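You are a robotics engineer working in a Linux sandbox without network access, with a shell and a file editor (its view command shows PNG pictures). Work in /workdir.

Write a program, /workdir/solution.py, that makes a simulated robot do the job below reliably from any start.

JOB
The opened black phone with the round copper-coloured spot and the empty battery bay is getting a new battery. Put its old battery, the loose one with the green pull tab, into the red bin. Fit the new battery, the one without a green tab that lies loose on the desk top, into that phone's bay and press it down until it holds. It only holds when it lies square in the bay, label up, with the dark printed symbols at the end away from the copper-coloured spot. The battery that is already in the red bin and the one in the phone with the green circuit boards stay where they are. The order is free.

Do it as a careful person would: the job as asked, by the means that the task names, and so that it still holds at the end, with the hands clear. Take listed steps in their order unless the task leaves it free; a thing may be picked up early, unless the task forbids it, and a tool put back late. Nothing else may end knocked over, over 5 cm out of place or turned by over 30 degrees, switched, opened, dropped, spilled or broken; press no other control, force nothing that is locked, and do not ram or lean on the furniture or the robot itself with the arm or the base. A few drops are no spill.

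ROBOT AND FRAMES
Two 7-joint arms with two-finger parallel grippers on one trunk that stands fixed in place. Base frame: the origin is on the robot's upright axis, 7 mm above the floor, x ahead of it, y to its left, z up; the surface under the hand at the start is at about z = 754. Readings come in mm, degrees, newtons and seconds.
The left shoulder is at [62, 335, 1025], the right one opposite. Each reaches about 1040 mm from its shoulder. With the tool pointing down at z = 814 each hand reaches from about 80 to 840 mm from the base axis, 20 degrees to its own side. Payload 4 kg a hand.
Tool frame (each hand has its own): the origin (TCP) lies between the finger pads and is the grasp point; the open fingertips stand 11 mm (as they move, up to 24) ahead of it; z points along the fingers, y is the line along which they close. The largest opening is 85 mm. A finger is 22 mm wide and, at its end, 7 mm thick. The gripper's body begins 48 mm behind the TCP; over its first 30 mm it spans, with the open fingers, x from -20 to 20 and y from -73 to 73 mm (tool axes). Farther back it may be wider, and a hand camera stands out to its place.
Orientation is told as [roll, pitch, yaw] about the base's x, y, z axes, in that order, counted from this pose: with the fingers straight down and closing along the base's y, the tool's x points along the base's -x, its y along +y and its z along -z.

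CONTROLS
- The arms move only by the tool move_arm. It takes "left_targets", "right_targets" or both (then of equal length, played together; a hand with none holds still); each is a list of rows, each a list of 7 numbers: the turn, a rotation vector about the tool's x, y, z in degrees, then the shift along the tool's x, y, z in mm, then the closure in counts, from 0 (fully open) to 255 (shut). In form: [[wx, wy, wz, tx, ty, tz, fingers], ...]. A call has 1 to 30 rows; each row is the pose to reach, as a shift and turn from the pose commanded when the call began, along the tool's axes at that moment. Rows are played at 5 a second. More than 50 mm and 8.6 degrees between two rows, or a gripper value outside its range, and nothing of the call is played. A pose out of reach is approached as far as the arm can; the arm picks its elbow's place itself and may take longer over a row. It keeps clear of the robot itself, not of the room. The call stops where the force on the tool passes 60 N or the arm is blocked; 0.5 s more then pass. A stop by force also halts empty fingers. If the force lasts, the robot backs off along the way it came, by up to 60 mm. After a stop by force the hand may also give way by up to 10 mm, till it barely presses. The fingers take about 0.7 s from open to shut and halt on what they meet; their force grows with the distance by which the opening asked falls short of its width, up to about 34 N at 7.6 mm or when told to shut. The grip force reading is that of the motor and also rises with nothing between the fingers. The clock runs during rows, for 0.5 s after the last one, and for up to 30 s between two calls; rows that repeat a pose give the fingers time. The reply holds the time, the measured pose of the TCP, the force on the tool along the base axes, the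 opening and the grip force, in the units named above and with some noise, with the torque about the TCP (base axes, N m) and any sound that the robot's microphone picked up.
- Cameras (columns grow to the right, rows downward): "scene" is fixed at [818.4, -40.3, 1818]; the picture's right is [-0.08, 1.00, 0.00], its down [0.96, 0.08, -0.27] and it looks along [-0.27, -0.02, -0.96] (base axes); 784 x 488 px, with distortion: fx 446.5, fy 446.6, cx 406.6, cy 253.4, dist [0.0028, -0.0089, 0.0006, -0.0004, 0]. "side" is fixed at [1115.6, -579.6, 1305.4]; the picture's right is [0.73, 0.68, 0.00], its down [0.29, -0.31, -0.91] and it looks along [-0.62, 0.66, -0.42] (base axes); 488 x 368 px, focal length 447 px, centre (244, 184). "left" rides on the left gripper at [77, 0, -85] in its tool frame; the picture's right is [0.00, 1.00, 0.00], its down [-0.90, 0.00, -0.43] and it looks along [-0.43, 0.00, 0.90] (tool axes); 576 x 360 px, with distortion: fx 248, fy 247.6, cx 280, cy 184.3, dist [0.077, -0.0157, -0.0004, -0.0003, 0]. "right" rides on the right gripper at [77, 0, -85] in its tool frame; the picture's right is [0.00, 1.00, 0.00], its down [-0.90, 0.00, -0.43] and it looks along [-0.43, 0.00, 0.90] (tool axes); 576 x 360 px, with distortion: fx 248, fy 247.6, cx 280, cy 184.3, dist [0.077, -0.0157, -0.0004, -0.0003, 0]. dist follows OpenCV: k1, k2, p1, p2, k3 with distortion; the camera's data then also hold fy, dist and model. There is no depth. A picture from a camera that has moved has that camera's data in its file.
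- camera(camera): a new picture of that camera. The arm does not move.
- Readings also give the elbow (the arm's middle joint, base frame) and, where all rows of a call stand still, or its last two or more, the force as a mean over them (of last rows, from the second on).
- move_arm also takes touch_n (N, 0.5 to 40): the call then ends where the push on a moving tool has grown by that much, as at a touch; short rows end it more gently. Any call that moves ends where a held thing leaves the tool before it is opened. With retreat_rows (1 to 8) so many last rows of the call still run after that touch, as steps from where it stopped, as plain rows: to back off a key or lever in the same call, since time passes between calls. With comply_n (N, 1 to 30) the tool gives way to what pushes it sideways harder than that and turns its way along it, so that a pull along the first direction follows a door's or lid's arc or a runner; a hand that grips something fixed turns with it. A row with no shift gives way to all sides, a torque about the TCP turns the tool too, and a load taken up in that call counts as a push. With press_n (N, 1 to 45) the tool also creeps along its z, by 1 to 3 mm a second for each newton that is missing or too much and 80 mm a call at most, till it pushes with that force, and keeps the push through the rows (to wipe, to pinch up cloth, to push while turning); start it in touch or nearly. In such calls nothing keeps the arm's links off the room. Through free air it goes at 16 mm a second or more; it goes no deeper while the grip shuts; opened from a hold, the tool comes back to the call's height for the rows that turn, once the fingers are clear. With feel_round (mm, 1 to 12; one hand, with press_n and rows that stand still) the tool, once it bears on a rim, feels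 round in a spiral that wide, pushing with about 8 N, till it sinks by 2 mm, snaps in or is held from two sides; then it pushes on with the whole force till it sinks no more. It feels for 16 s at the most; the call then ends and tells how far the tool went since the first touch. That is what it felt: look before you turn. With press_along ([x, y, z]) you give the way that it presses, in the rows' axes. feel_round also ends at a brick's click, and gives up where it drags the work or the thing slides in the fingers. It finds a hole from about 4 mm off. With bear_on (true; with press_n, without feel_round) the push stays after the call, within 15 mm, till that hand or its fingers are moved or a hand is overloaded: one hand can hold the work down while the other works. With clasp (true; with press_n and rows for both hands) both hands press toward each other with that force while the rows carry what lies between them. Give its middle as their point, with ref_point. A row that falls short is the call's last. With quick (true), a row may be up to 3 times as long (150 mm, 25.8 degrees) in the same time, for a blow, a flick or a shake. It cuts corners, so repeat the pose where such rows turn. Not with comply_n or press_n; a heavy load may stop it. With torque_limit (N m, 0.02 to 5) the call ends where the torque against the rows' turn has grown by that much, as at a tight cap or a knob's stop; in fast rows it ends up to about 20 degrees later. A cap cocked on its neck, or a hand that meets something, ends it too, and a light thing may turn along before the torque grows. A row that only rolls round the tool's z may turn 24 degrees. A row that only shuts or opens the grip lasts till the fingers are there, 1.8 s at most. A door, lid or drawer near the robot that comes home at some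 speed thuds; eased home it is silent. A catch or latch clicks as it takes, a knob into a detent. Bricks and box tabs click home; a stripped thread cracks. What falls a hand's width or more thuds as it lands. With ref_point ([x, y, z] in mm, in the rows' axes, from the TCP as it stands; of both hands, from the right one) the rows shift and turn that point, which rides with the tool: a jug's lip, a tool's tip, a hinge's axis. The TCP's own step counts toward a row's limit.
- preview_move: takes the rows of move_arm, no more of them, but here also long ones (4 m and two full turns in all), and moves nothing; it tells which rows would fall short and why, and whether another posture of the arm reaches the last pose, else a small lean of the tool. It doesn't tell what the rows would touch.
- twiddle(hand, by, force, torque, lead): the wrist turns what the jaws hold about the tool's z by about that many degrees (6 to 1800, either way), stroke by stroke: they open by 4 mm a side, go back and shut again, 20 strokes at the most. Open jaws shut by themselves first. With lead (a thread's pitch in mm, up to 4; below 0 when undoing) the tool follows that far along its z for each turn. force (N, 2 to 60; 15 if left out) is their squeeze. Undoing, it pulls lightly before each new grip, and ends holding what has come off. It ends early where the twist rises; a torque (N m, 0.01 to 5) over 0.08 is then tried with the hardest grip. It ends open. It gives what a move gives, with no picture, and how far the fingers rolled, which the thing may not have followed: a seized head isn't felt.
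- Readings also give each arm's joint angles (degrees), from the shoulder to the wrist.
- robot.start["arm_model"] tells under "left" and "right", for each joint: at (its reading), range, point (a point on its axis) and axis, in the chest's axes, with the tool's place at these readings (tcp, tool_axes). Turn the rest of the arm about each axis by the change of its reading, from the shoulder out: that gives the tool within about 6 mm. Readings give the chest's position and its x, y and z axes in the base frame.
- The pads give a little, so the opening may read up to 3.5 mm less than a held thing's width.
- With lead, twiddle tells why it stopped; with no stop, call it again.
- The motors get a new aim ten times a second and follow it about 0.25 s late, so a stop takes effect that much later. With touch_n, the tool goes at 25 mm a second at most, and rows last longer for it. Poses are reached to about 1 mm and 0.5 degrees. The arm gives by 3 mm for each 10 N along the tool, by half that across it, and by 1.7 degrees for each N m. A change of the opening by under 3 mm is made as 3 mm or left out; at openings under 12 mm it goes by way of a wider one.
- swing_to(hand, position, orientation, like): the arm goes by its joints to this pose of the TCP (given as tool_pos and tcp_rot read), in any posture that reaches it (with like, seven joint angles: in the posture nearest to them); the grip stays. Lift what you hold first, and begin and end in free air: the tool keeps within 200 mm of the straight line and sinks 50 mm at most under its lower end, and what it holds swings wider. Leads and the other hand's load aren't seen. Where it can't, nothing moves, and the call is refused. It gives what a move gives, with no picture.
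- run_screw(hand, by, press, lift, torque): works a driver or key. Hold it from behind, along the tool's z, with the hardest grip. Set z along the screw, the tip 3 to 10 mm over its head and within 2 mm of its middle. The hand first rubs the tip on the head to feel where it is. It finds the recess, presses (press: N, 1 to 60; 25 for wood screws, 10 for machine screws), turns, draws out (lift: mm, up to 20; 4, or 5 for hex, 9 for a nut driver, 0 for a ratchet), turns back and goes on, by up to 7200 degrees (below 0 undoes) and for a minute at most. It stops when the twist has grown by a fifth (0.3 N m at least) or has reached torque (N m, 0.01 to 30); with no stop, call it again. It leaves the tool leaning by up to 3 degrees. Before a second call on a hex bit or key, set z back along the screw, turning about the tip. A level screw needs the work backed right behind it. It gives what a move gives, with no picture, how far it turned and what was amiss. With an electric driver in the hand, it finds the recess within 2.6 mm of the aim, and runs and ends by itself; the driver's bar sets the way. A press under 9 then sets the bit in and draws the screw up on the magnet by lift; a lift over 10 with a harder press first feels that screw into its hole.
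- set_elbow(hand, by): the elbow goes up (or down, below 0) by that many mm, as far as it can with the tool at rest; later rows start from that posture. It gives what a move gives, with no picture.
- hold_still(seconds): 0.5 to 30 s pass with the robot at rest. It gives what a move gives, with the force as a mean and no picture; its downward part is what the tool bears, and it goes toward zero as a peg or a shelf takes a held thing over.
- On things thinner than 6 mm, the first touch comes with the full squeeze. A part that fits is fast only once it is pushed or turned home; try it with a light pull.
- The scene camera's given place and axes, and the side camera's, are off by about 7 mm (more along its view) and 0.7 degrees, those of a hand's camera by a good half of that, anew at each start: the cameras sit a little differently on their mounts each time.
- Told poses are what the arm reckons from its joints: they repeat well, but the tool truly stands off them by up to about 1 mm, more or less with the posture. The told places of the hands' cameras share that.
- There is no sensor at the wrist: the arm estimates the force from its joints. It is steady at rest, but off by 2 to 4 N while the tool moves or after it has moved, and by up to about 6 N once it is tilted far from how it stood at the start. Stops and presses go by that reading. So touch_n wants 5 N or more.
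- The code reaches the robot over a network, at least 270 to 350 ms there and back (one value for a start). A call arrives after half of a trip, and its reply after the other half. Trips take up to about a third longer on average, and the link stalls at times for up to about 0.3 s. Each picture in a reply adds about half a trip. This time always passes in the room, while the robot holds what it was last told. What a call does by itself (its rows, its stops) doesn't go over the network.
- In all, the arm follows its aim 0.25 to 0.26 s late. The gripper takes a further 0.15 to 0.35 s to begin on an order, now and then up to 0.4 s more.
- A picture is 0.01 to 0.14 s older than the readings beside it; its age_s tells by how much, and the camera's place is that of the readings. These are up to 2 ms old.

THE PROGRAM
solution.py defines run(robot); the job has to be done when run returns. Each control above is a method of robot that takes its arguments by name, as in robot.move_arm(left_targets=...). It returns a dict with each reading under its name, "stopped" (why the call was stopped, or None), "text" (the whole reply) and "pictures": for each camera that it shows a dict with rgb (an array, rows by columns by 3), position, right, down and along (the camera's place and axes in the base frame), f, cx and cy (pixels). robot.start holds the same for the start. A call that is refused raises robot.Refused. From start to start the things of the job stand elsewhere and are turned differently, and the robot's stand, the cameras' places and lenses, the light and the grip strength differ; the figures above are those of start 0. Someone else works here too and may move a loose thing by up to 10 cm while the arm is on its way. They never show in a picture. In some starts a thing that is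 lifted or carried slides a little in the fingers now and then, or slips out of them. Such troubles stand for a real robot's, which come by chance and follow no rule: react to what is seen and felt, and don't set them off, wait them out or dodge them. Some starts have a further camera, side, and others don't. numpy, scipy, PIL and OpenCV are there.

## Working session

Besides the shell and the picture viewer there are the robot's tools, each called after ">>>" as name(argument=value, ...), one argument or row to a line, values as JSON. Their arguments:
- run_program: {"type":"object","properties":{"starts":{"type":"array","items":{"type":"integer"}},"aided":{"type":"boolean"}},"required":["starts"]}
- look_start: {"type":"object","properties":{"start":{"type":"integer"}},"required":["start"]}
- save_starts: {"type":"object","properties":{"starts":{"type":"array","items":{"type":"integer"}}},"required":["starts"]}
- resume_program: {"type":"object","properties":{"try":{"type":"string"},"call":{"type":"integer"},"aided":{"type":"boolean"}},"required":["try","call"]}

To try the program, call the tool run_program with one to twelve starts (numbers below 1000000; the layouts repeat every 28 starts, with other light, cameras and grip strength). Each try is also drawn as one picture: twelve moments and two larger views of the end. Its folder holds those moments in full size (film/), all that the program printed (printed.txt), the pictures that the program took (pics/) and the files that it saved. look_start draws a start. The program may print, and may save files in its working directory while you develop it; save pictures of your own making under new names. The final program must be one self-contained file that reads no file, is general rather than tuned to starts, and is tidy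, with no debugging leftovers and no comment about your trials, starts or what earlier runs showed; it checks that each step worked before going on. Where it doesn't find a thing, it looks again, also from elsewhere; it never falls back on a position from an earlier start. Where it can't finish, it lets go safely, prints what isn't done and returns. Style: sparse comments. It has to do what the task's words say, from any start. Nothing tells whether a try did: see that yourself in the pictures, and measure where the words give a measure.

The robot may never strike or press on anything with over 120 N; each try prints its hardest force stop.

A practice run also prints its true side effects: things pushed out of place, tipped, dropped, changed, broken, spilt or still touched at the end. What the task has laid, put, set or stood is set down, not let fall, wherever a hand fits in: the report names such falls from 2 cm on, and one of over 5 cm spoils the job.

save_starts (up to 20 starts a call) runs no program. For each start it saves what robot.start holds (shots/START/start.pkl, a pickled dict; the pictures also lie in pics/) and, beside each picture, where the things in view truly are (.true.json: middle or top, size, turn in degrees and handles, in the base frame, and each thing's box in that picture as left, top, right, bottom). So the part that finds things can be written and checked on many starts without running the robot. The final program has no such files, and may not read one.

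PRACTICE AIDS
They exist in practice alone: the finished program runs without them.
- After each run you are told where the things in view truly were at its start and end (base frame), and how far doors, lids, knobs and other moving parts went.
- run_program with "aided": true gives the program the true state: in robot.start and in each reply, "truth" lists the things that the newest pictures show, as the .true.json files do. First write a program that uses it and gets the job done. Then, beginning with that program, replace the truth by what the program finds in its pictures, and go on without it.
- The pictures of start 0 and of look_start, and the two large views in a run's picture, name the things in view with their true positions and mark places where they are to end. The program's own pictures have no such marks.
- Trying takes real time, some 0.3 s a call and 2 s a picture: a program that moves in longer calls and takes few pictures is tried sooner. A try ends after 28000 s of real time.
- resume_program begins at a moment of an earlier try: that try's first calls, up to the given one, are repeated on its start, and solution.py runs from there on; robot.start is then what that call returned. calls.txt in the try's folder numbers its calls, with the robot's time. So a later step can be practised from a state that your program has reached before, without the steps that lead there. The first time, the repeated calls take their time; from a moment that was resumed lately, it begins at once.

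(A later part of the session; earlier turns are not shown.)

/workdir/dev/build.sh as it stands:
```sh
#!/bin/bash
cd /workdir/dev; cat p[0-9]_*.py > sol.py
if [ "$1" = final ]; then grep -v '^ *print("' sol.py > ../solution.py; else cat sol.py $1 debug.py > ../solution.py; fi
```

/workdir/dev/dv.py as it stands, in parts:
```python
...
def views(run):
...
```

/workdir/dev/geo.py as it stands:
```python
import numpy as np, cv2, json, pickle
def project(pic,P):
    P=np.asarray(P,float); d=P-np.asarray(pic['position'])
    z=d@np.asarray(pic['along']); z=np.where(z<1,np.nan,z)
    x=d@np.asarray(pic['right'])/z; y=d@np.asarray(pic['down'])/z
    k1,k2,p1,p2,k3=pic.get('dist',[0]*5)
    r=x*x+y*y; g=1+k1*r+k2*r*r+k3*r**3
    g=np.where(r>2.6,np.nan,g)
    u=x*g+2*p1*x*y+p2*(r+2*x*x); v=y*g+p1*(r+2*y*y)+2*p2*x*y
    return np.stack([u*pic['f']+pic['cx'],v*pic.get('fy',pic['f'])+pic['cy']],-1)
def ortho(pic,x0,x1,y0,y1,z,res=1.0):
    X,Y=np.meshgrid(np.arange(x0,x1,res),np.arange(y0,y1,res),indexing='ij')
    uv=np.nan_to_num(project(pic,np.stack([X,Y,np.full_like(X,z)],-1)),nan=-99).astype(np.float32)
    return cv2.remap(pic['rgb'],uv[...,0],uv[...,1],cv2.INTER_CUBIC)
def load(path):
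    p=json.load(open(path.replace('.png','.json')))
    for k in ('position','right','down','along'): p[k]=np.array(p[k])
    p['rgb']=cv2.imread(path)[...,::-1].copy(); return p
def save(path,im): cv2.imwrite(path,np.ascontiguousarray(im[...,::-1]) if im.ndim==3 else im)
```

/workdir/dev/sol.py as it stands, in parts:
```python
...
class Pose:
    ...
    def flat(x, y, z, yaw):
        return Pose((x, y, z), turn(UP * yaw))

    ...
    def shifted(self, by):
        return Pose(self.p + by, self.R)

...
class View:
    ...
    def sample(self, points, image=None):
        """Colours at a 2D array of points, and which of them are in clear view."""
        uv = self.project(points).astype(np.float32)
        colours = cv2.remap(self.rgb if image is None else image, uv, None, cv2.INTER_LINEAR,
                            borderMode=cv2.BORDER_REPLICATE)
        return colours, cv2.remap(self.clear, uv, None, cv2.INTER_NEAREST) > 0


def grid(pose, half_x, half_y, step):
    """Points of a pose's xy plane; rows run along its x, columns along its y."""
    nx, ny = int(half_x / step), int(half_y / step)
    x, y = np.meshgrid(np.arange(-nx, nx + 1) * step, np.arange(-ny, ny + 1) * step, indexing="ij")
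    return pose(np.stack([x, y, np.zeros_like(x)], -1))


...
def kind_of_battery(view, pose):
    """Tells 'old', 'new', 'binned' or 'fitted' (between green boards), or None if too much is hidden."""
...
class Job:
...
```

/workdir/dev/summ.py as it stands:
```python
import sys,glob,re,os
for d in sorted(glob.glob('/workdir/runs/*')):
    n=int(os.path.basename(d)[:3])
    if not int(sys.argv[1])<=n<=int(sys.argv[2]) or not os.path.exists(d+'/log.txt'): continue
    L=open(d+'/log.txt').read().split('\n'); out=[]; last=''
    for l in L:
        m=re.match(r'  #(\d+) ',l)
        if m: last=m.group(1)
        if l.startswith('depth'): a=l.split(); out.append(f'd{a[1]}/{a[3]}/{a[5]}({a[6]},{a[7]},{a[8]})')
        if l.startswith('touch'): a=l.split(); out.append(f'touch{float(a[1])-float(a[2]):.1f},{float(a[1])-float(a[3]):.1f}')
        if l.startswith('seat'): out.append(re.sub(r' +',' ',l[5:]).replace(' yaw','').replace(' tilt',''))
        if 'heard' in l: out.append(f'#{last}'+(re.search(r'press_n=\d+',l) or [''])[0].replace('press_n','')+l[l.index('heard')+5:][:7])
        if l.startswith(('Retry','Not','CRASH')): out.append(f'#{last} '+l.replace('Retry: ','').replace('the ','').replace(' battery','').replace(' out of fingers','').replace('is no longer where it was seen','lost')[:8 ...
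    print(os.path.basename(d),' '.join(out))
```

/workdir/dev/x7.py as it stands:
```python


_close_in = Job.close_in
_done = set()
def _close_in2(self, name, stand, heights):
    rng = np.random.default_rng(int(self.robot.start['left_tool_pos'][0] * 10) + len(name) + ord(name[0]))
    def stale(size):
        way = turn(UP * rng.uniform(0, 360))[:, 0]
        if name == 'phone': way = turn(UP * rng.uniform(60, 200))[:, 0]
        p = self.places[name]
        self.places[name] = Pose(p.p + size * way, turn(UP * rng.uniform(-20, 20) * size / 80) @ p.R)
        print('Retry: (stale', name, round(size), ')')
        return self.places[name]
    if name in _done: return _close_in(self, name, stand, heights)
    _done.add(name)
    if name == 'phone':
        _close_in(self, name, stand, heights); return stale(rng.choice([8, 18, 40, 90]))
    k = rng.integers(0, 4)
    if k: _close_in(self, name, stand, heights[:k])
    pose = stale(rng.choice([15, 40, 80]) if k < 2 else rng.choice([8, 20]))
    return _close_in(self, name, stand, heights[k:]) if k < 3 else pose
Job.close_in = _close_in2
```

>>> run_program(
  starts=[29,31,33,35,36],
  aided=true,
)

```text
start 29: the program ran to its end; ended at 365 s after 183 calls; force stops 0; side effects: none; picture: runs/038_start29/film.png
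truly, at the start (base frame, mm): green-tab battery middle [513.0, 133.0, 763.0], turned -93.0 degrees; red battery bin middle [819.0, -92.0, 826.0], turned -94.0 degrees; opened black phone middle [389.0, 6.0, 767.0], turned -33.0 degrees; needle cap middle [491.0, -284.0, 879.0], turned -93.0 degrees; spirit bottle cap middle [597.0, 216.0, 866.0], turned -93.0 degrees; needle bottle middle [491.0, -284.0, 815.0], turned -93.0 degrees; steel tweezers middle [392.0, -211.0, 768.0], turned -71.0 degrees; tweezer leg middle [386.0, -218.0, 768.0], turned to -0.0 degrees (shut 0.0, open 4.0); glass spirit bottle middle [597.0, 216.0, 815.0], turned -93.0 degrees; flat pry tool middle [374.0, -258.0, 765.0], turned -67.0 degrees; board cover middle [419.0, 52.0, 770.0], turned -33.0 degrees; cased phone middle [434.0, 240.0, 766.0], turned -105.0 degrees; green battery pull tab middle [519.0, 109.0, 766.0], turned to 7.9 degrees (shut 0.0, open 150.0); grey back shell middle [416.0, -115.0, 767.0], turned -81.0 degrees; orange toothbrush middle [444.0, -311.0, 774.0], turned 85.0 degrees; silicone repair mat middle [470.0, -133.0, 764.0], turned -93.0 degrees
truly, at the end (base frame, mm): green-tab battery middle [792.0, -108.0, 772.0], turned -129.0 degrees; red battery bin middle [820.0, -90.0, 826.0], turned -94.0 degrees; opened black phone middle [390.0, 6.0, 767.0], turned -33.0 degrees; needle cap middle [491.0, -284.0, 879.0], turned -93.0 degrees; needle bottle middle [491.0, -284.0, 815.0], turned -93.0 degrees; spirit bottle cap middle [597.0, 216.0, 866.0], turned -93.0 degrees; grey phone case middle [447.0, 348.0, 766.0], turned -88.0 degrees; orange toothbrush middle [444.0, -311.0, 774.0], turned 85.0 degrees; blue opening pick middle [447.0, -335.0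, 764.0], turned 107.0 degrees; glue tube middle [366.0, -381.0, 768.0], turned -96.0 degrees; blue opening pick middle [508.0, -389.0, 762.0], turned -53.0 degrees; wipe sachet middle [372.0, -330.0, 765.0], turned -92.0 degrees; heat plate middle [453.0, -540.0, 803.0], turned -93.0 degrees; board holder jaw middle [603.0, -297.0, 790.0], slid to -0.0 (shut 0.0, open 26.0); white phone plug middle [362.0, 302.0, 763.0], turned 90.0 degrees; computer mouse middle [584.0, 317.0, 776.0], turned -65.0 degrees
truly, parts that move: tweezer leg turns from 0 (shut) to 4 (open) degrees: -0 at the start, -0 to -0 on the way, -0 at the end; green battery pull tab turns from 0 (shut) to 150 (open) degrees: 7.9 at the start, 7.2 to 7.9 on the way, 7.2 at the end; left mouse button slides from 0 (shut) to 1 (open) mm: -0 at the start, -0 to -0 on the way, -0 at the end; mouse wheel turns from 0 (shut) to 360 (open) degrees: -0 at the start, -0 to -0 on the way, -0 at the end; board holder jaw slides from 0 (shut) to 26 (open) mm: -0 at the start, -0 to -0 on the way, -0 at the end; precision screwdriver swivel cap turns from 0 (shut) to 360 (open) degrees: -0 at the start, -0 to -0 on the way, -0 at the end; pad Enter key slides from 0 (shut) to 2 (open) mm: -0 at the start, -0 to -0 on the way, -0 at the end; pad plus key slides from 0 (shut) to 2 (open) mm: -0 at the start, -0 to -0 on the way, -0 at the end
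Retry: (stale phone 18 )
Retry: (stale new 8 )
Retry: the fingers did not get round the new battery
Retry: (stale old 8 )

start 31: the program ran to its end; ended at 326 s after 165 calls; force stops 0; side effects: none; picture: runs/038_start31/film.png
truly, at the start (base frame, mm): green-tab battery middle [497.0, 156.0, 764.0], turned -92.0 degrees; red battery bin middle [805.0, -66.0, 827.0], turned -93.0 degrees; opened black phone middle [374.0, 27.0, 768.0], turned -32.0 degrees; needle cap middle [478.0, -262.0, 880.0], turned -92.0 degrees; spirit bottle cap middle [580.0, 240.0, 867.0], turned -92.0 degrees; board cover middle [404.0, 73.0, 771.0], turned -32.0 degrees; needle bottle middle [478.0, -262.0, 816.0], turned -92.0 degrees; grey back shell middle [401.0, -93.0, 769.0], turned -80.0 degrees; steel tweezers middle [378.0, -189.0, 769.0], turned -70.0 degrees; tweezer leg middle [373.0, -197.0, 769.0], turned to -0.0 degrees (shut 0.0, open 4.0); speaker cover middle [338.0, -30.0, 771.0], turned -32.0 degrees; green battery pull tab middle [504.0, 132.0, 768.0], turned to 7.9 degrees (shut 0.0, open 150.0); SIM tray middle [423.0, -19.0, 766.0], turned -37.0 degrees; flat pry tool middle [361.0, -237.0, 766.0], turned -66.0 degrees; precision screwdriver middle [472.0, 5.0, 771.0], turned -64.0 degrees; SIM card middle [417.0, -26.0, 766.0], turned -37.0 degrees
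truly, at the end (base frame, mm): green-tab battery middle [777.0, -82.0, 773.0], turned -132.0 degrees; red battery bin middle [805.0, -66.0, 827.0], turned -93.0 degrees; opened black phone middle [375.0, 28.0, 768.0], turned -32.0 degrees; needle cap middle [478.0, -262.0, 880.0], turned -92.0 degrees; spirit bottle cap middle [580.0, 240.0, 867.0], turned -92.0 degrees; needle bottle middle [478.0, -262.0, 816.0], turned -92.0 degrees; grey phone case middle [429.0, 370.0, 767.0], turned -87.0 degrees; heat plate middle [442.0, -517.0, 804.0], turned -92.0 degrees; orange toothbrush middle [432.0, -289.0, 775.0], turned 86.0 degrees; blue opening pick middle [435.0, -313.0, 765.0], turned 108.0 degrees; blue opening pick middle [496.0, -366.0, 763.0], turned -52.0 degrees; glass spirit bottle middle [580.0, 240.0, 816.0], turned -92.0 degrees; boom lamp switch middle [657.0, -435.0, 837.0], turned to -12.0 degrees (shut -12.0, open 12.0); glue tube middle [354.0, -360.0, 769.0], turned -95.0 degrees; computer mouse middle [567.0, 341.0, 778.0], turned -64.0 degrees; left mouse button middle [589.0, 365.0, 782.0], slid to -0.0 (shut 0.0, open 1.0)
truly, parts that move: tweezer leg turns from 0 (shut) to 4 (open) degrees: -0 at the start, -0 to -0 on the way, -0 at the end; green battery pull tab turns from 0 (shut) to 150 (open) degrees: 7.9 at the start, 7.2 to 7.9 on the way, 7.2 at the end; left mouse button slides from 0 (shut) to 1 (open) mm: -0 at the start, -0 to -0 on the way, -0 at the end; mouse wheel turns from 0 (shut) to 360 (open) degrees: -0 at the start, -0 to -0 on the way, -0 at the end; right mouse button slides from 0 (shut) to 1 (open) mm: -0 at the start, -0 to -0 on the way, -0 at the end; boom lamp switch turns from -12 (shut) to 12 (open)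 degrees: -12 at the start, -12 to -12 on the way, -12 at the end; precision screwdriver swivel cap turns from 0 (shut) to 360 (open) degrees: -0 at the start, -0 to -0 on the way, -0 at the end; pad Enter key slides from 0 (shut) to 2 (open) mm: -0 at the start, -0 to -0 on the way, -0 at the end
Retry: (stale phone 18 )
Retry: (stale new 40 )
Retry: the new battery is no longer where it was seen
Retry: (stale old 80 )
Retry: the old battery is no longer where it was seen

start 33: the program ran to its end; ended at 369 s after 189 calls; force stops 0; side effects: none; picture: runs/038_start33/film.png
truly, at the start (base frame, mm): green-tab battery middle [487.0, 116.0, 770.0], turned -94.0 degrees; red battery bin middle [788.0, -115.0, 832.0], turned -95.0 degrees; opened black phone middle [361.0, -9.0, 773.0], turned -34.0 degrees; needle cap middle [456.0, -301.0, 885.0], turned -94.0 degrees; spirit bottle cap middle [572.0, 197.0, 873.0], turned -94.0 degrees; needle bottle middle [456.0, -301.0, 822.0], turned -94.0 degrees; steel tweezers middle [358.0, -226.0, 775.0], turned -72.0 degrees; tweezer leg middle [352.0, -233.0, 775.0], turned to -0.0 degrees (shut 0.0, open 4.0); grey back shell middle [384.0, -130.0, 774.0], turned -82.0 degrees; glass spirit bottle middle [572.0, 197.0, 821.0], turned -94.0 degrees; silicone repair mat middle [438.0, -149.0, 770.0], turned -94.0 degrees; flat pry tool middle [340.0, -273.0, 772.0], turned -68.0 degrees; orange toothbrush middle [409.0, -327.0, 780.0], turned 84.0 degrees; earpiece speaker middle [509.0, -236.0, 771.0], turned -94.0 degrees; earpiece speaker middle [513.0, -184.0, 771.0], turned -100.0 degrees; precision screwdriver swivel cap middle [482.0, -89.0, 777.0], turned to -0.0 degrees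 (shut 0.0, open 360.0)
truly, at the end (base frame, mm): green-tab battery middle [762.0, -132.0, 778.0], turned -133.0 degrees; red battery bin middle [789.0, -115.0, 832.0], turned -95.0 degrees; opened black phone middle [361.0, -9.0, 773.0], turned -34.0 degrees; needle cap middle [456.0, -301.0, 885.0], turned -94.0 degrees; needle bottle middle [456.0, -301.0, 822.0], turned -94.0 degrees; spirit bottle cap middle [572.0, 197.0, 873.0], turned -94.0 degrees; grey phone case middle [425.0, 332.0, 772.0], turned -89.0 degrees; orange toothbrush middle [409.0, -327.0, 780.0], turned 84.0 degrees; board holder jaw middle [567.0, -316.0, 796.0], slid to -0.0 (shut 0.0, open 26.0); blue opening pick middle [411.0, -351.0, 771.0], turned 106.0 degrees; blue opening pick middle [471.0, -406.0, 768.0], turned -54.0 degrees; boom lamp switch middle [629.0, -480.0, 842.0], turned to -12.0 degrees (shut -12.0, open 12.0); round board holder middle [562.0, -316.0, 787.0], turned -94.0 degrees; left mouse button middle [584.0, 322.0, 787.0], slid to -0.0 (shut 0.0, open 1.0); computer mouse middle [562.0, 299.0, 783.0], turned -66.0 degrees; mouse wheel middle [589.0, 311.0, 786.0], turned to -0.0 degrees (shut 0.0, open 360.0)
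truly, parts that move: tweezer leg turns from 0 (shut) to 4 (open) degrees: -0 at the start, -0 to -0 on the way, -0 at the end; precision screwdriver swivel cap turns from 0 (shut) to 360 (open) degrees: -0 at the start, -0 to -0 on the way, -0 at the end; left mouse button slides from 0 (shut) to 1 (open) mm: -0 at the start, -0 to -0 on the way, -0 at the end; mouse wheel turns from 0 (shut) to 360 (open) degrees: -0 at the start, -0 to -0 on the way, -0 at the end; right mouse button slides from 0 (shut) to 1 (open) mm: -0 at the start, -0 to -0 on the way, -0 at the end; board holder jaw slides from 0 (shut) to 26 (open) mm: -0 at the start, -0 to -0 on the way, -0 at the end; boom lamp switch turns from -12 (shut) to 12 (open) degrees: -12 at the start, -12 to -12 on the way, -12 at the end; pad plus key slides from 0 (shut) to 2 (open) mm: -0 at the start, -0 to -0 on the way, -0 at the end
Retry: (stale phone 90 )
Retry: (stale new 20 )
Retry: the fingers did not get round the new battery
Retry: (stale old 15 )
Retry: the old battery is no longer where it was seen

start 35: the program ran to its end; ended at 363 s after 183 calls; force stops 0; side effects: none; picture: runs/038_start35/film.png
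truly, at the start (base frame, mm): green-tab battery middle [525.0, 154.0, 770.0], turned -89.0 degrees; red battery bin middle [844.0, -52.0, 832.0], turned -90.0 degrees; opened black phone middle [409.0, 19.0, 773.0], turned -29.0 degrees; spirit bottle cap middle [603.0, 241.0, 873.0], turned -89.0 degrees; board cover middle [435.0, 66.0, 776.0], turned -29.0 degrees; glass spirit bottle middle [603.0, 241.0, 821.0], turned -89.0 degrees; cased phone middle [439.0, 255.0, 772.0], turned -101.0 degrees; green battery pull tab middle [532.0, 130.0, 773.0], turned to 7.9 degrees (shut 0.0, open 150.0); needle cap middle [527.0, -264.0, 885.0], turned -89.0 degrees; white phone plug middle [364.0, 314.0, 770.0], turned 94.0 degrees; precision screwdriver middle [508.0, 2.0, 776.0], turned -61.0 degrees; SIM tray middle [459.0, -24.0, 771.0], turned -34.0 degrees; grey phone case middle [446.0, 364.0, 772.0], turned -84.0 degrees; SIM card middle [454.0, -32.0, 771.0], turned -34.0 degrees; speaker cover middle [375.0, -41.0, 776.0], turned -29.0 degrees; grey back shell middle [442.0, -100.0, 774.0], turned -77.0 degrees
truly, at the end (base frame, mm): green-tab battery middle [816.0, -73.0, 778.0], turned -124.0 degrees; red battery bin middle [844.0, -52.0, 832.0], turned -90.0 degrees; opened black phone middle [409.0, 19.0, 773.0], turned -29.0 degrees; needle cap middle [527.0, -264.0, 885.0], turned -89.0 degrees; spirit bottle cap middle [603.0, 241.0, 873.0], turned -89.0 degrees; needle bottle middle [527.0, -264.0, 821.0], turned -89.0 degrees; grey phone case middle [446.0, 364.0, 772.0], turned -84.0 degrees; glue tube middle [409.0, -368.0, 775.0], turned -92.0 degrees; orange toothbrush middle [483.0, -294.0, 780.0], turned 89.0 degrees; wipe sachet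 middle [412.0, -317.0, 771.0], turned -88.0 degrees; blue opening pick middle [487.0, -318.0, 770.0], turned 111.0 degrees; heat plate middle [505.0, -522.0, 809.0], turned -89.0 degrees; white phone plug middle [364.0, 314.0, 770.0], turned 94.0 degrees; cased phone middle [439.0, 255.0, 772.0], turned -101.0 degrees; glass spirit bottle middle [603.0, 241.0, 821.0], turned -89.0 degrees; computer mouse middle [585.0, 342.0, 783.0], turned -61.0 degrees
truly, parts that move: green battery pull tab turns from 0 (shut) to 150 (open) degrees: 7.9 at the start, 7.1 to 7.9 on the way, 7.1 at the end; left mouse button slides from 0 (shut) to 1 (open) mm: -0 at the start, -0 to -0 on the way, -0 at the end; mouse wheel turns from 0 (shut) to 360 (open) degrees: -0 at the start, -0 to -0 on the way, -0 at the end; right mouse button slides from 0 (shut) to 1 (open) mm: -0 at the start, -0 to -0 on the way, -0 at the end; record book cover turns from 0 (shut) to 185 (open) degrees: -0 at the start, -0 to -0 on the way, -0 at the end; precision screwdriver swivel cap turns from 0 (shut) to 360 (open) degrees: -0 at the start, -0 to -0 on the way, -0 at the end; pad plus key slides from 0 (shut) to 2 (open) mm: -0 at the start, -0 to -0 on the way, -0 at the end; pad minus key slides from 0 (shut) to 2 (open) mm: -0 at the start, -0 to -0 on the way, -0 at the end
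Retry: (stale phone 90 )
Retry: (stale new 15 )
Retry: the new battery is no longer where it was seen
Retry: (stale old 20 )
Retry: the old battery is no longer where it was seen

start 36: the program ran to its end; ended at 325 s after 159 calls; force stops 0; side effects: none; picture: runs/038_start36/film.png
truly, at the start (base frame, mm): green-tab battery middle [502.0, 182.0, 760.0], turned -90.0 degrees; red battery bin middle [817.0, -29.0, 823.0], turned -91.0 degrees; opened black phone middle [383.0, 50.0, 764.0], turned -30.0 degrees; needle cap middle [496.0, -236.0, 876.0], turned -90.0 degrees; spirit bottle cap middle [581.0, 269.0, 863.0], turned -90.0 degrees; needle bottle middle [496.0, -236.0, 812.0], turned -90.0 degrees; cased phone middle [418.0, 286.0, 763.0], turned -102.0 degrees; glass spirit bottle middle [581.0, 269.0, 812.0], turned -90.0 degrees; board cover middle [411.0, 97.0, 767.0], turned -30.0 degrees; steel tweezers middle [395.0, -167.0, 765.0], turned -68.0 degrees; tweezer leg middle [389.0, -174.0, 765.0], turned to -0.0 degrees (shut 0.0, open 4.0); green battery pull tab middle [509.0, 158.0, 763.0], turned to 7.9 degrees (shut 0.0, open 150.0); white phone plug middle [344.0, 345.0, 760.0], turned 93.0 degrees; grey back shell middle [414.0, -70.0, 764.0], turned -78.0 degrees; flat pry tool middle [379.0, -215.0, 762.0], turned -64.0 degrees; silicone repair mat middle [470.0, -85.0, 761.0], turned -90.0 degrees
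truly, at the end (base frame, mm): green-tab battery middle [801.0, -51.0, 769.0], turned -115.0 degrees; red battery bin middle [817.0, -30.0, 823.0], turned -91.0 degrees; opened black phone middle [384.0, 50.0, 764.0], turned -30.0 degrees; needle cap middle [496.0, -236.0, 876.0], turned -90.0 degrees; spirit bottle cap middle [581.0, 269.0, 863.0], turned -90.0 degrees; needle bottle middle [496.0, -236.0, 812.0], turned -90.0 degrees; heat plate middle [470.0, -492.0, 800.0], turned -90.0 degrees; glass spirit bottle middle [581.0, 269.0, 812.0], turned -90.0 degrees; grey phone case middle [426.0, 394.0, 763.0], turned -85.0 degrees; glue tube middle [376.0, -338.0, 765.0], turned -93.0 degrees; orange toothbrush middle [451.0, -265.0, 771.0], turned 88.0 degrees; blue opening pick middle [455.0, -288.0, 761.0], turned 110.0 degrees; cased phone middle [418.0, 286.0, 763.0], turned -102.0 degrees; computer mouse middle [565.0, 369.0, 773.0], turned -62.0 degrees; blue opening pick middle [518.0, -339.0, 759.0], turned -50.0 degrees; heat plate dial middle [354.0, -504.0, 796.0], turned to 0.0 degrees (shut 0.0, open 240.0)
truly, parts that move: tweezer leg turns from 0 (shut) to 4 (open) degrees: -0 at the start, -0 to -0 on the way, -0 at the end; green battery pull tab turns from 0 (shut) to 150 (open) degrees: 7.9 at the start, 7.2 to 7.9 on the way, 7.2 at the end; left mouse button slides from 0 (shut) to 1 (open) mm: -0 at the start, -0 to -0 on the way, -0 at the end; mouse wheel turns from 0 (shut) to 360 (open) degrees: -0 at the start, -0 to -0 on the way, -0 at the end; right mouse button slides from 0 (shut) to 1 (open) mm: -0 at the start, -0 to -0 on the way, -0 at the end; heat plate dial turns from 0 (shut) to 240 (open) degrees: 0 at the start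, 0 to 0 on the way, 0 at the end; precision screwdriver swivel cap turns from 0 (shut) to 360 (open) degrees: -0 at the start, -0 to -0 on the way, -0 at the end; pad plus key slides from 0 (shut) to 2 (open) mm: -0 at the start, -0 to -0 on the way, -0 at the end
Retry: (stale phone 8 )
Retry: (stale new 40 )
Retry: the new battery is no longer where it was seen
Retry: (stale old 8 )
```

```bash
cd /workdir/dev && sed -i "s/^_done = set()/_done = {'new', 'old'}/" x7.py && cat >> x7.py <<'EOF'
_put = Job.put_in_bin
def _put2(self):
    if 'bin' not in _done:
        _done.add('bin')
        k = int(self.robot.start['left_tool_pos'][0] * 10) % 3
        self.bin_view.rgb = np.roll(self.bin_view.rgb, (5, 12, -30)[k], 1)
        self.places['bin'] = self.places['bin'].shifted((0, 2.1 * (5, 12, -30)[k], 0))
    return _put(self)
Job.put_in_bin = _put2
EOF
./build.sh x7.py; python3 summ.py 38 38 | cut -c1-420
```

```text
038_start29 #30 (stale phone 18 ); #40 (stale new 8 ); d2.2/0.0/0.37(0,0,0) d1.2/0.0/-0.45(0,0,-20) d1.7/0.0/0.06(0,0,20) #59 fingers did not get round new; d4.8/0.0/0.14(0,0,0) <[ 0.18 -0.02 1.44] -0.09 0.3> #121=12: snap <[-0.03 -0.02 0.17] -0.18 0.3> #154 (stale old 8 ); d5.2/0.0/-0.08(180,0,0)
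038_start31 #30 (stale phone 18 ); #33 (stale new 40 ); #36 new lost; d5.1/0.0/-0.12(0,0,0) <[0.21 0.11 1.56] 0.75 0.3> #91=12: snap <[-0.06 -0.02 0.39] 0.76 0.3> #119 (stale old 80 ); #122 old lost; d5.0/0.0/-0.03(180,0,0)
038_start33 #30 (stale phone 90 ); #40 (stale new 20 ); d-0.5/0.0/-0.1(0,0,0) d-0.5/0.0/-0.02(0,0,-20) d-0.3/0.0/0.03(0,0,20) #52 fingers did not get round new; d3.9/0.0/-0.03(0,0,0) <[-0.01 -0.37 1.41] -0.22 0.6> #123=12: snap <[-0.02 -0.05 0.28] -0.28 0.4> #140 (stale old 15 ); #143 old lost; d4.4/0.0/0.35(180,0,0)
038_start35 #30 (stale phone 90 ); #36 (stale new 15 ); #38 new lost; d4.4/0.0/-0.18(0,0,0) <[ 0.24 -0.07 1.27] -0.52 0.2> #116=12: snap <[0.01 0.06 0.07] -0.57 0.2> #137 (stale old 20 ); #139 old lost; d3.8/0.0/-0.3(180,0,0)
038_start36 #30 (stale phone 8 ); #36 (stale new 40 ); #38 new lost; d4.1/0.0/0.08(0,0,0) <[ 0.09 -0.06 1.34] -0.13 0.2> #108=22: snap <[ 0.15 -0.04 0.1 ] -0.22 0.4> #130 (stale old 8 ); d2.3/0.0/0.37(180,0,0) d4.4/0.0/-0.18(180,0,-20)
```

>>> run_program(
  starts=[29,33,35,36],
  aided=true,
)

```text
start 29: the program ran to its end; ended at 488 s after 245 calls; force stops 0; side effects: none; picture: runs/039_start29/film.png
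truly, at the start (base frame, mm): green-tab battery middle [513.0, 133.0, 763.0], turned -93.0 degrees; red battery bin middle [819.0, -92.0, 826.0], turned -94.0 degrees; opened black phone middle [389.0, 6.0, 767.0], turned -33.0 degrees; needle cap middle [491.0, -284.0, 879.0], turned -93.0 degrees; spirit bottle cap middle [597.0, 216.0, 866.0], turned -93.0 degrees; needle bottle middle [491.0, -284.0, 815.0], turned -93.0 degrees; steel tweezers middle [392.0, -211.0, 768.0], turned -71.0 degrees; tweezer leg middle [386.0, -218.0, 768.0], turned to -0.0 degrees (shut 0.0, open 4.0); glass spirit bottle middle [597.0, 216.0, 815.0], turned -93.0 degrees; flat pry tool middle [374.0, -258.0, 765.0], turned -67.0 degrees; board cover middle [419.0, 52.0, 770.0], turned -33.0 degrees; cased phone middle [434.0, 240.0, 766.0], turned -105.0 degrees; green battery pull tab middle [519.0, 109.0, 766.0], turned to 7.9 degrees (shut 0.0, open 150.0); grey back shell middle [416.0, -115.0, 767.0], turned -81.0 degrees; orange toothbrush middle [444.0, -311.0, 774.0], turned 85.0 degrees; silicone repair mat middle [470.0, -133.0, 764.0], turned -93.0 degrees
truly, at the end (base frame, mm): green-tab battery middle [790.0, -110.0, 772.0], turned -128.0 degrees; red battery bin middle [819.0, -92.0, 826.0], turned -94.0 degrees; opened black phone middle [390.0, 6.0, 767.0], turned -33.0 degrees; needle cap middle [491.0, -284.0, 879.0], turned -93.0 degrees; needle bottle middle [491.0, -284.0, 815.0], turned -93.0 degrees; spirit bottle cap middle [597.0, 216.0, 866.0], turned -93.0 degrees; grey phone case middle [447.0, 348.0, 766.0], turned -88.0 degrees; orange toothbrush middle [444.0, -311.0, 774.0], turned 85.0 degrees; blue opening pick middle [447.0, -335.0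, 764.0], turned 107.0 degrees; glue tube middle [366.0, -381.0, 768.0], turned -96.0 degrees; blue opening pick middle [508.0, -389.0, 762.0], turned -53.0 degrees; heat plate middle [453.0, -540.0, 803.0], turned -93.0 degrees; wipe sachet middle [372.0, -330.0, 765.0], turned -92.0 degrees; board holder jaw middle [603.0, -297.0, 790.0], slid to -0.0 (shut 0.0, open 26.0); white phone plug middle [362.0, 302.0, 763.0], turned 90.0 degrees; computer mouse middle [584.0, 317.0, 776.0], turned -65.0 degrees
truly, parts that move: tweezer leg turns from 0 (shut) to 4 (open) degrees: -0 at the start, -0 to -0 on the way, -0 at the end; green battery pull tab turns from 0 (shut) to 150 (open) degrees: 7.9 at the start, 6.9 to 7.9 on the way, 6.9 at the end; left mouse button slides from 0 (shut) to 1 (open) mm: -0 at the start, -0 to -0 on the way, -0 at the end; mouse wheel turns from 0 (shut) to 360 (open) degrees: -0 at the start, -0 to -0 on the way, -0 at the end; board holder jaw slides from 0 (shut) to 26 (open) mm: -0 at the start, -0 to -0 on the way, -0 at the end; precision screwdriver swivel cap turns from 0 (shut) to 360 (open) degrees: -0 at the start, -0 to -0 on the way, -0 at the end; pad Enter key slides from 0 (shut) to 2 (open) mm: -0 at the start, -0 to -0 on the way, -0 at the end; pad plus key slides from 0 (shut) to 2 (open) mm: -0 at the start, -0 to -0 on the way, -0 at the end
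Retry: (stale phone 18 )
Retry: the phone is no longer where it was seen
Retry: the bin is no longer where it was seen

start 33: the program ran to its end; ended at 501 s after 258 calls; force stops 0; side effects: none; picture: runs/039_start33/film.png
truly, at the start (base frame, mm): green-tab battery middle [487.0, 116.0, 770.0], turned -94.0 degrees; red battery bin middle [788.0, -115.0, 832.0], turned -95.0 degrees; opened black phone middle [361.0, -9.0, 773.0], turned -34.0 degrees; needle cap middle [456.0, -301.0, 885.0], turned -94.0 degrees; spirit bottle cap middle [572.0, 197.0, 873.0], turned -94.0 degrees; needle bottle middle [456.0, -301.0, 822.0], turned -94.0 degrees; steel tweezers middle [358.0, -226.0, 775.0], turned -72.0 degrees; tweezer leg middle [352.0, -233.0, 775.0], turned to -0.0 degrees (shut 0.0, open 4.0); grey back shell middle [384.0, -130.0, 774.0], turned -82.0 degrees; glass spirit bottle middle [572.0, 197.0, 821.0], turned -94.0 degrees; silicone repair mat middle [438.0, -149.0, 770.0], turned -94.0 degrees; flat pry tool middle [340.0, -273.0, 772.0], turned -68.0 degrees; orange toothbrush middle [409.0, -327.0, 780.0], turned 84.0 degrees; earpiece speaker middle [509.0, -236.0, 771.0], turned -94.0 degrees; earpiece speaker middle [513.0, -184.0, 771.0], turned -100.0 degrees; precision screwdriver swivel cap middle [482.0, -89.0, 777.0], turned to -0.0 degrees (shut 0.0, open 360.0)
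truly, at the end (base frame, mm): green-tab battery middle [760.0, -132.0, 778.0], turned -134.0 degrees; red battery bin middle [788.0, -116.0, 832.0], turned -95.0 degrees; opened black phone middle [361.0, -9.0, 773.0], turned -34.0 degrees; needle cap middle [456.0, -301.0, 885.0], turned -94.0 degrees; needle bottle middle [456.0, -301.0, 822.0], turned -94.0 degrees; spirit bottle cap middle [572.0, 197.0, 873.0], turned -94.0 degrees; grey phone case middle [425.0, 332.0, 772.0], turned -89.0 degrees; orange toothbrush middle [409.0, -327.0, 780.0], turned 84.0 degrees; board holder jaw middle [567.0, -316.0, 796.0], slid to -0.0 (shut 0.0, open 26.0); blue opening pick middle [411.0, -351.0, 771.0], turned 106.0 degrees; blue opening pick middle [471.0, -406.0, 768.0], turned -54.0 degrees; boom lamp switch middle [629.0, -480.0, 842.0], turned to -12.0 degrees (shut -12.0, open 12.0); round board holder middle [562.0, -316.0, 787.0], turned -94.0 degrees; left mouse button middle [584.0, 322.0, 787.0], slid to -0.0 (shut 0.0, open 1.0); computer mouse middle [562.0, 299.0, 783.0], turned -66.0 degrees; mouse wheel middle [589.0, 311.0, 786.0], turned to -0.0 degrees (shut 0.0, open 360.0)
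truly, parts that move: tweezer leg turns from 0 (shut) to 4 (open) degrees: -0 at the start, -0 to -0 on the way, -0 at the end; precision screwdriver swivel cap turns from 0 (shut) to 360 (open) degrees: -0 at the start, -0 to -0 on the way, -0 at the end; left mouse button slides from 0 (shut) to 1 (open) mm: -0 at the start, -0 to -0 on the way, -0 at the end; mouse wheel turns from 0 (shut) to 360 (open) degrees: -0 at the start, -0 to -0 on the way, -0 at the end; right mouse button slides from 0 (shut) to 1 (open) mm: -0 at the start, -0 to -0 on the way, -0 at the end; board holder jaw slides from 0 (shut) to 26 (open) mm: -0 at the start, -0 to -0 on the way, -0 at the end; boom lamp switch turns from -12 (shut) to 12 (open) degrees: -12 at the start, -12 to -12 on the way, -12 at the end; pad plus key slides from 0 (shut) to 2 (open) mm: -0 at the start, -0 to -0 on the way, -0 at the end
Retry: (stale phone 90 )
Retry: the phone is no longer where it was seen
Retry: the bin is no longer where it was seen

start 35: the program ran to its end; ended at 537 s after 267 calls; force stops 0; side effects: none; picture: runs/039_start35/film.png
truly, at the start (base frame, mm): green-tab battery middle [525.0, 154.0, 770.0], turned -89.0 degrees; red battery bin middle [844.0, -52.0, 832.0], turned -90.0 degrees; opened black phone middle [409.0, 19.0, 773.0], turned -29.0 degrees; spirit bottle cap middle [603.0, 241.0, 873.0], turned -89.0 degrees; board cover middle [435.0, 66.0, 776.0], turned -29.0 degrees; glass spirit bottle middle [603.0, 241.0, 821.0], turned -89.0 degrees; cased phone middle [439.0, 255.0, 772.0], turned -101.0 degrees; green battery pull tab middle [532.0, 130.0, 773.0], turned to 7.9 degrees (shut 0.0, open 150.0); needle cap middle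 [527.0, -264.0, 885.0], turned -89.0 degrees; white phone plug middle [364.0, 314.0, 770.0], turned 94.0 degrees; precision screwdriver middle [508.0, 2.0, 776.0], turned -61.0 degrees; SIM tray middle [459.0, -24.0, 771.0], turned -34.0 degrees; grey phone case middle [446.0, 364.0, 772.0], turned -84.0 degrees; SIM card middle [454.0, -32.0, 771.0], turned -34.0 degrees; speaker cover middle [375.0, -41.0, 776.0], turned -29.0 degrees; grey back shell middle [442.0, -100.0, 774.0], turned -77.0 degrees
truly, at the end (base frame, mm): green-tab battery middle [817.0, -72.0, 778.0], turned -125.0 degrees; red battery bin middle [844.0, -53.0, 832.0], turned -90.0 degrees; opened black phone middle [409.0, 19.0, 773.0], turned -29.0 degrees; needle cap middle [527.0, -264.0, 885.0], turned -89.0 degrees; spirit bottle cap middle [603.0, 241.0, 873.0], turned -89.0 degrees; needle bottle middle [527.0, -264.0, 821.0], turned -89.0 degrees; grey phone case middle [446.0, 364.0, 772.0], turned -84.0 degrees; glue tube middle [409.0, -368.0, 775.0], turned -92.0 degrees; orange toothbrush middle [483.0, -294.0, 780.0], turned 89.0 degrees; wipe sachet middle [412.0, -317.0, 771.0], turned -88.0 degrees; blue opening pick middle [487.0, -318.0, 770.0], turned 111.0 degrees; heat plate middle [505.0, -522.0, 809.0], turned -89.0 degrees; white phone plug middle [364.0, 314.0, 770.0], turned 94.0 degrees; cased phone middle [439.0, 255.0, 772.0], turned -101.0 degrees; glass spirit bottle middle [603.0, 241.0, 821.0], turned -89.0 degrees; blue opening pick middle [551.0, -368.0, 768.0], turned -49.0 degrees
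truly, parts that move: green battery pull tab turns from 0 (shut) to 150 (open) degrees: 7.9 at the start, 7 to 7.9 on the way, 7 at the end; left mouse button slides from 0 (shut) to 1 (open) mm: -0 at the start, -0 to -0 on the way, -0 at the end; mouse wheel turns from 0 (shut) to 360 (open) degrees: -0 at the start, -0 to -0 on the way, -0 at the end; right mouse button slides from 0 (shut) to 1 (open) mm: -0 at the start, -0 to -0 on the way, -0 at the end; record book cover turns from 0 (shut) to 185 (open) degrees: -0 at the start, -0 to -0 on the way, -0 at the end; precision screwdriver swivel cap turns from 0 (shut) to 360 (open) degrees: -0 at the start, -0 to -0 on the way, -0 at the end; pad plus key slides from 0 (shut) to 2 (open) mm: -0 at the start, -0 to -0 on the way, -0 at the end; pad minus key slides from 0 (shut) to 2 (open) mm: -0 at the start, -0 to -0 on the way, -0 at the end
Retry: (stale phone 90 )
Retry: the phone is no longer where it was seen
Retry: the new battery is no longer where it was seen
Retry: the bin is no longer where it was seen

start 36: the program ran to its end; ended at 328 s after 170 calls; force stops 0; side effects: none; picture: runs/039_start36/film.png
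truly, at the start (base frame, mm): green-tab battery middle [502.0, 182.0, 760.0], turned -90.0 degrees; red battery bin middle [817.0, -29.0, 823.0], turned -91.0 degrees; opened black phone middle [383.0, 50.0, 764.0], turned -30.0 degrees; needle cap middle [496.0, -236.0, 876.0], turned -90.0 degrees; spirit bottle cap middle [581.0, 269.0, 863.0], turned -90.0 degrees; needle bottle middle [496.0, -236.0, 812.0], turned -90.0 degrees; cased phone middle [418.0, 286.0, 763.0], turned -102.0 degrees; glass spirit bottle middle [581.0, 269.0, 812.0], turned -90.0 degrees; board cover middle [411.0, 97.0, 767.0], turned -30.0 degrees; steel tweezers middle [395.0, -167.0, 765.0], turned -68.0 degrees; tweezer leg middle [389.0, -174.0, 765.0], turned to -0.0 degrees (shut 0.0, open 4.0); green battery pull tab middle [509.0, 158.0, 763.0], turned to 7.9 degrees (shut 0.0, open 150.0); white phone plug middle [344.0, 345.0, 760.0], turned 93.0 degrees; grey back shell middle [414.0, -70.0, 764.0], turned -78.0 degrees; flat pry tool middle [379.0, -215.0, 762.0], turned -64.0 degrees; silicone repair mat middle [470.0, -85.0, 761.0], turned -90.0 degrees
truly, at the end (base frame, mm): green-tab battery middle [787.0, -46.0, 769.0], turned -132.0 degrees; red battery bin middle [817.0, -29.0, 823.0], turned -91.0 degrees; opened black phone middle [384.0, 50.0, 764.0], turned -30.0 degrees; needle cap middle [496.0, -236.0, 876.0], turned -90.0 degrees; spirit bottle cap middle [581.0, 269.0, 863.0], turned -90.0 degrees; needle bottle middle [496.0, -236.0, 812.0], turned -90.0 degrees; heat plate middle [470.0, -492.0, 800.0], turned -90.0 degrees; glass spirit bottle middle [581.0, 269.0, 812.0], turned -90.0 degrees; grey phone case middle [426.0, 394.0, 763.0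], turned -85.0 degrees; glue tube middle [376.0, -338.0, 765.0], turned -93.0 degrees; orange toothbrush middle [451.0, -265.0, 771.0], turned 88.0 degrees; cased phone middle [418.0, 286.0, 763.0], turned -102.0 degrees; blue opening pick middle [455.0, -288.0, 761.0], turned 110.0 degrees; computer mouse middle [565.0, 369.0, 773.0], turned -62.0 degrees; blue opening pick middle [518.0, -339.0, 759.0], turned -50.0 degrees; heat plate dial middle [354.0, -504.0, 796.0], turned to 0.0 degrees (shut 0.0, open 240.0)
truly, parts that move: tweezer leg turns from 0 (shut) to 4 (open) degrees: -0 at the start, -0 to -0 on the way, -0 at the end; green battery pull tab turns from 0 (shut) to 150 (open) degrees: 7.9 at the start, 7 to 7.9 on the way, 7 at the end; left mouse button slides from 0 (shut) to 1 (open) mm: -0 at the start, -0 to -0 on the way, -0 at the end; mouse wheel turns from 0 (shut) to 360 (open) degrees: -0 at the start, -0 to -0 on the way, -0 at the end; right mouse button slides from 0 (shut) to 1 (open) mm: -0 at the start, -0 to -0 on the way, -0 at the end; heat plate dial turns from 0 (shut) to 240 (open) degrees: 0 at the start, 0 to 0 on the way, 0 at the end; precision screwdriver swivel cap turns from 0 (shut) to 360 (open) degrees: -0 at the start, -0 to -0 on the way, -0 at the end; pad plus key slides from 0 (shut) to 2 (open) mm: -0 at the start, -0 to -0 on the way, -0 at the end
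Retry: (stale phone 8 )
Retry: the bin is no longer where it was seen
```

```bash
cd /workdir/dev && python3 summ.py 39 39 | cut -c1-420; n=$(grep -n 'new battery is no longer' ../runs/039_start35/log.txt | cut -d: -f1); sed -n "$((n-14)),${n}p" ../runs/039_start35/log.txt | grep -v ' cam ' | cut -c1-170; grep 'TRUE new' ../runs/039_start35/log.txt | sed 's/ *TRUE new battery//; s/\.0//g' | tr '\n' ';'
```

```text
039_start29 #30 (stale phone 18 ); d4.4/0.0/0.18(0,0,0) #60 phone lost; d4.5/0.0/0.26(0,0,0) <[-0.17 -0.26 1.41] 0.40 0.1> #133=12: snap <[-0.21 -0.02 0.28] 0.43 0.3> d5.0/0.0/-0.2(180,0,0) #185 bin lost; d4.6/0.0/0.16(180,0,0)
039_start33 #30 (stale phone 90 ); d3.6/0.0/0.32(0,0,0) #64 phone lost; d3.9/0.0/0.14(0,0,0) <[ 0.21 -0.1 1.4 ] 0.13 0.3> #158=12: snap <[ 0.06 -0.06 0.22] 0.08 0.4> d3.3/0.0/-0.13(180,0,0) #196 bin lost; d3.3/0.0/-0.2(180,0,0)
039_start35 #30 (stale phone 90 ); d4.3/0.0/0.14(0,0,0) #60 phone lost; #99 new lost; d4.3/0.0/0.2(0,0,0) <[-0.43 0.01 1.31] -0.65 0.3> #164=12: snap <[0.09 0.04 0.09] -0.73 0.2> d4.2/0.0/-0.09(180,0,0) #204 bin lost; d4.6/0.0/-0.1(180,0,0)
039_start36 #30 (stale phone 8 ); d4.4/0.0/0.37(0,0,0) <[-0.08 -0.36 1.21] -0.28 0.2> #73=22: snap <[ 0.06 -0.06 0.07] -0.30 0.4> d4.3/0.0/0.23(180,0,0) #121 bin lost; d4.1/0.0/0.06(180,0,0)
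  #90 t182.3 l [407.6, 18.8, 911.5] [0.3, 0.2, 60.8] F [-0.1, 1.4, 1.0] w 85.2 0.1 J29,31,-20,94,11,58,67
    measure_phone <[409.01  19.72 776.36] yaw 60.72 tilt 0.0>
  #92 t187.3 l [407.8, 19.9, 826.5] [0.3, 0.2, 60.8] F [-0.6, 0.7, 2.8] w 85.2 0.0 J30,38,-18,99,15,45,65 touch_n=8
    measure_phone <[408.83  19.68 776.72] yaw 60.68 tilt 0.0>
  #94 t191.0 l [408.6, 19.5, 954.5] [0.2, 0.2, 60.8] F [-0.3, -0.5, -0.6] w 85.2 0.0 J28,28,-20,90,10,65,69
  #95 t193.0 l [435.9, 130.7, 969.2] [0.2, 0.2, 60.8] F [-0.3, 2.0, 0.1] w 85.2 0.0 J14,22,-19,96,8,64,84
    find_batteries [('new', <[524.57 153.21 772.85] yaw 1.05 tilt 1.6>)]
  #97 t198.8 l [524.2, 152.9, 968.8] [0.9, 1.3, 1.0] F [0.0, -0.1, -0.9] w 85.2 0.0 J2,34,-32,80,18,73,144
  #98 t200.6 l [524.2, 153.4, 924.3] [0.9, 1.3, 1.0] F [-1.6, 0.1, 2.1] w 85.2 0.0 J3,36,-31,84,19,66,142
    measure_battery <[524.9  154.12 772.25] yaw 0.78 tilt 1.4>
Retry: the new battery is no longer where it was seen
 [700, -164, 770] 1 0; [699, -164, 770] 1 0; [700, -164, 794] 1 0; [417, 96, 793] -15 1; [417, 96, 787] -16 0; [417, 96, 781] -16 0; [644, -164, 792] 1 0; [700, -164, 777] 1 0; [700, -164, 770] 1 0; [699, -164, 770] 1 0; [699, -164, 796] 1 0; [403, 8, 797] -29 0; [403, 8, 787] -29 0; [403, 9, 787] -29 0; [403, 9, 788] -29 0; [402, 7, 781] -29 0; [402, 7, 780] -29 0; [402, 7, 776] -30 0; [402, 7, 774] -30 0;
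```

```bash
cd /workdir/dev && cat dv.py | head -30; python3 - <<'EOF'
from dv import *
V=views('039_start35')
ims=[]
for k in (96,99):
    v=V[k]; p=Pose.flat(524.7,153.6,772.5,1)
    ims.append(v.sample(grid(p,55,45,0.25))[0]); print(kind_of_battery(v,p))
cv2.imwrite('/tmp/m.png',np.hstack(ims)[...,::-1])
EOF
```

```text
from sol import *
import pickle,glob,json
from geo import load,save
np.set_printoptions(suppress=True,precision=2,linewidth=200)
Pose.__repr__ = lambda s: f"<{s.p} yaw {s.yaw:.2f} tilt {s.tilt:.1f}>"
def views(run):
    d=(glob.glob(f'/workdir/runs/{run}') or sorted(glob.glob(f'/workdir/runs/{run}*')))[-1]
    V=pickle.load(open(d+'/views.pkl','rb')); out={}
    files=[f for f in sorted(glob.glob(d+'/pics/*.png')) if not f.split('/')[-1].startswith('000') and ('left' in f or 'right' in f)]
    for n,r in V.items():
        for f in files:
            if np.allclose(json.load(open(f[:-3]+'json'))['position'],r['told'][0],atol=1e-3):
                v=View(load(f)); v.pose=Pose(r['p'],r['R']); v.clear=cv2.imdecode(r['clear'],0); v.tool=Pose(r['tp'],r['tR']); v.w=r['w']; v.side=r['side']; v.file=f
                out[n]=v; files=files[files.index(f)+1:]; break
    return out
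def edge_offsets(V,edges,pose,reach=1.5):
    # per edge: outward offset and height that best explain all views
    for i,e in enumerate(edges):
        A,b,per=[],[],[]
        for v in V:
            pts,nrm,px,_=find_edges(v,[e],pose,reach)[:4]
            if len(pts)<max(1,len(e[1])//3): per.append(np.nan); continue
            ray=np.column_stack([v.undistort(px),np.ones(len(px))])@v.pose.R.T@pose.R; c=pose.inverse()(v.pose.p)
            hit=c+ray*((pts[:,2]-c[2])/ray[:,2])[:,None]
            o=np.median(((hit-pts)*nrm).sum(1)); s=np.median((ray*nrm).sum(1)/ray[:,2])
            A.append([1,-s]); b.append(o); per.append(o)
        x=np.linalg.lstsq(np.array(A+[[0,0.1]]),np.array(b+[0]),rcond=None)[0]
        yield i,e,x,np.array(per)
new
old
```

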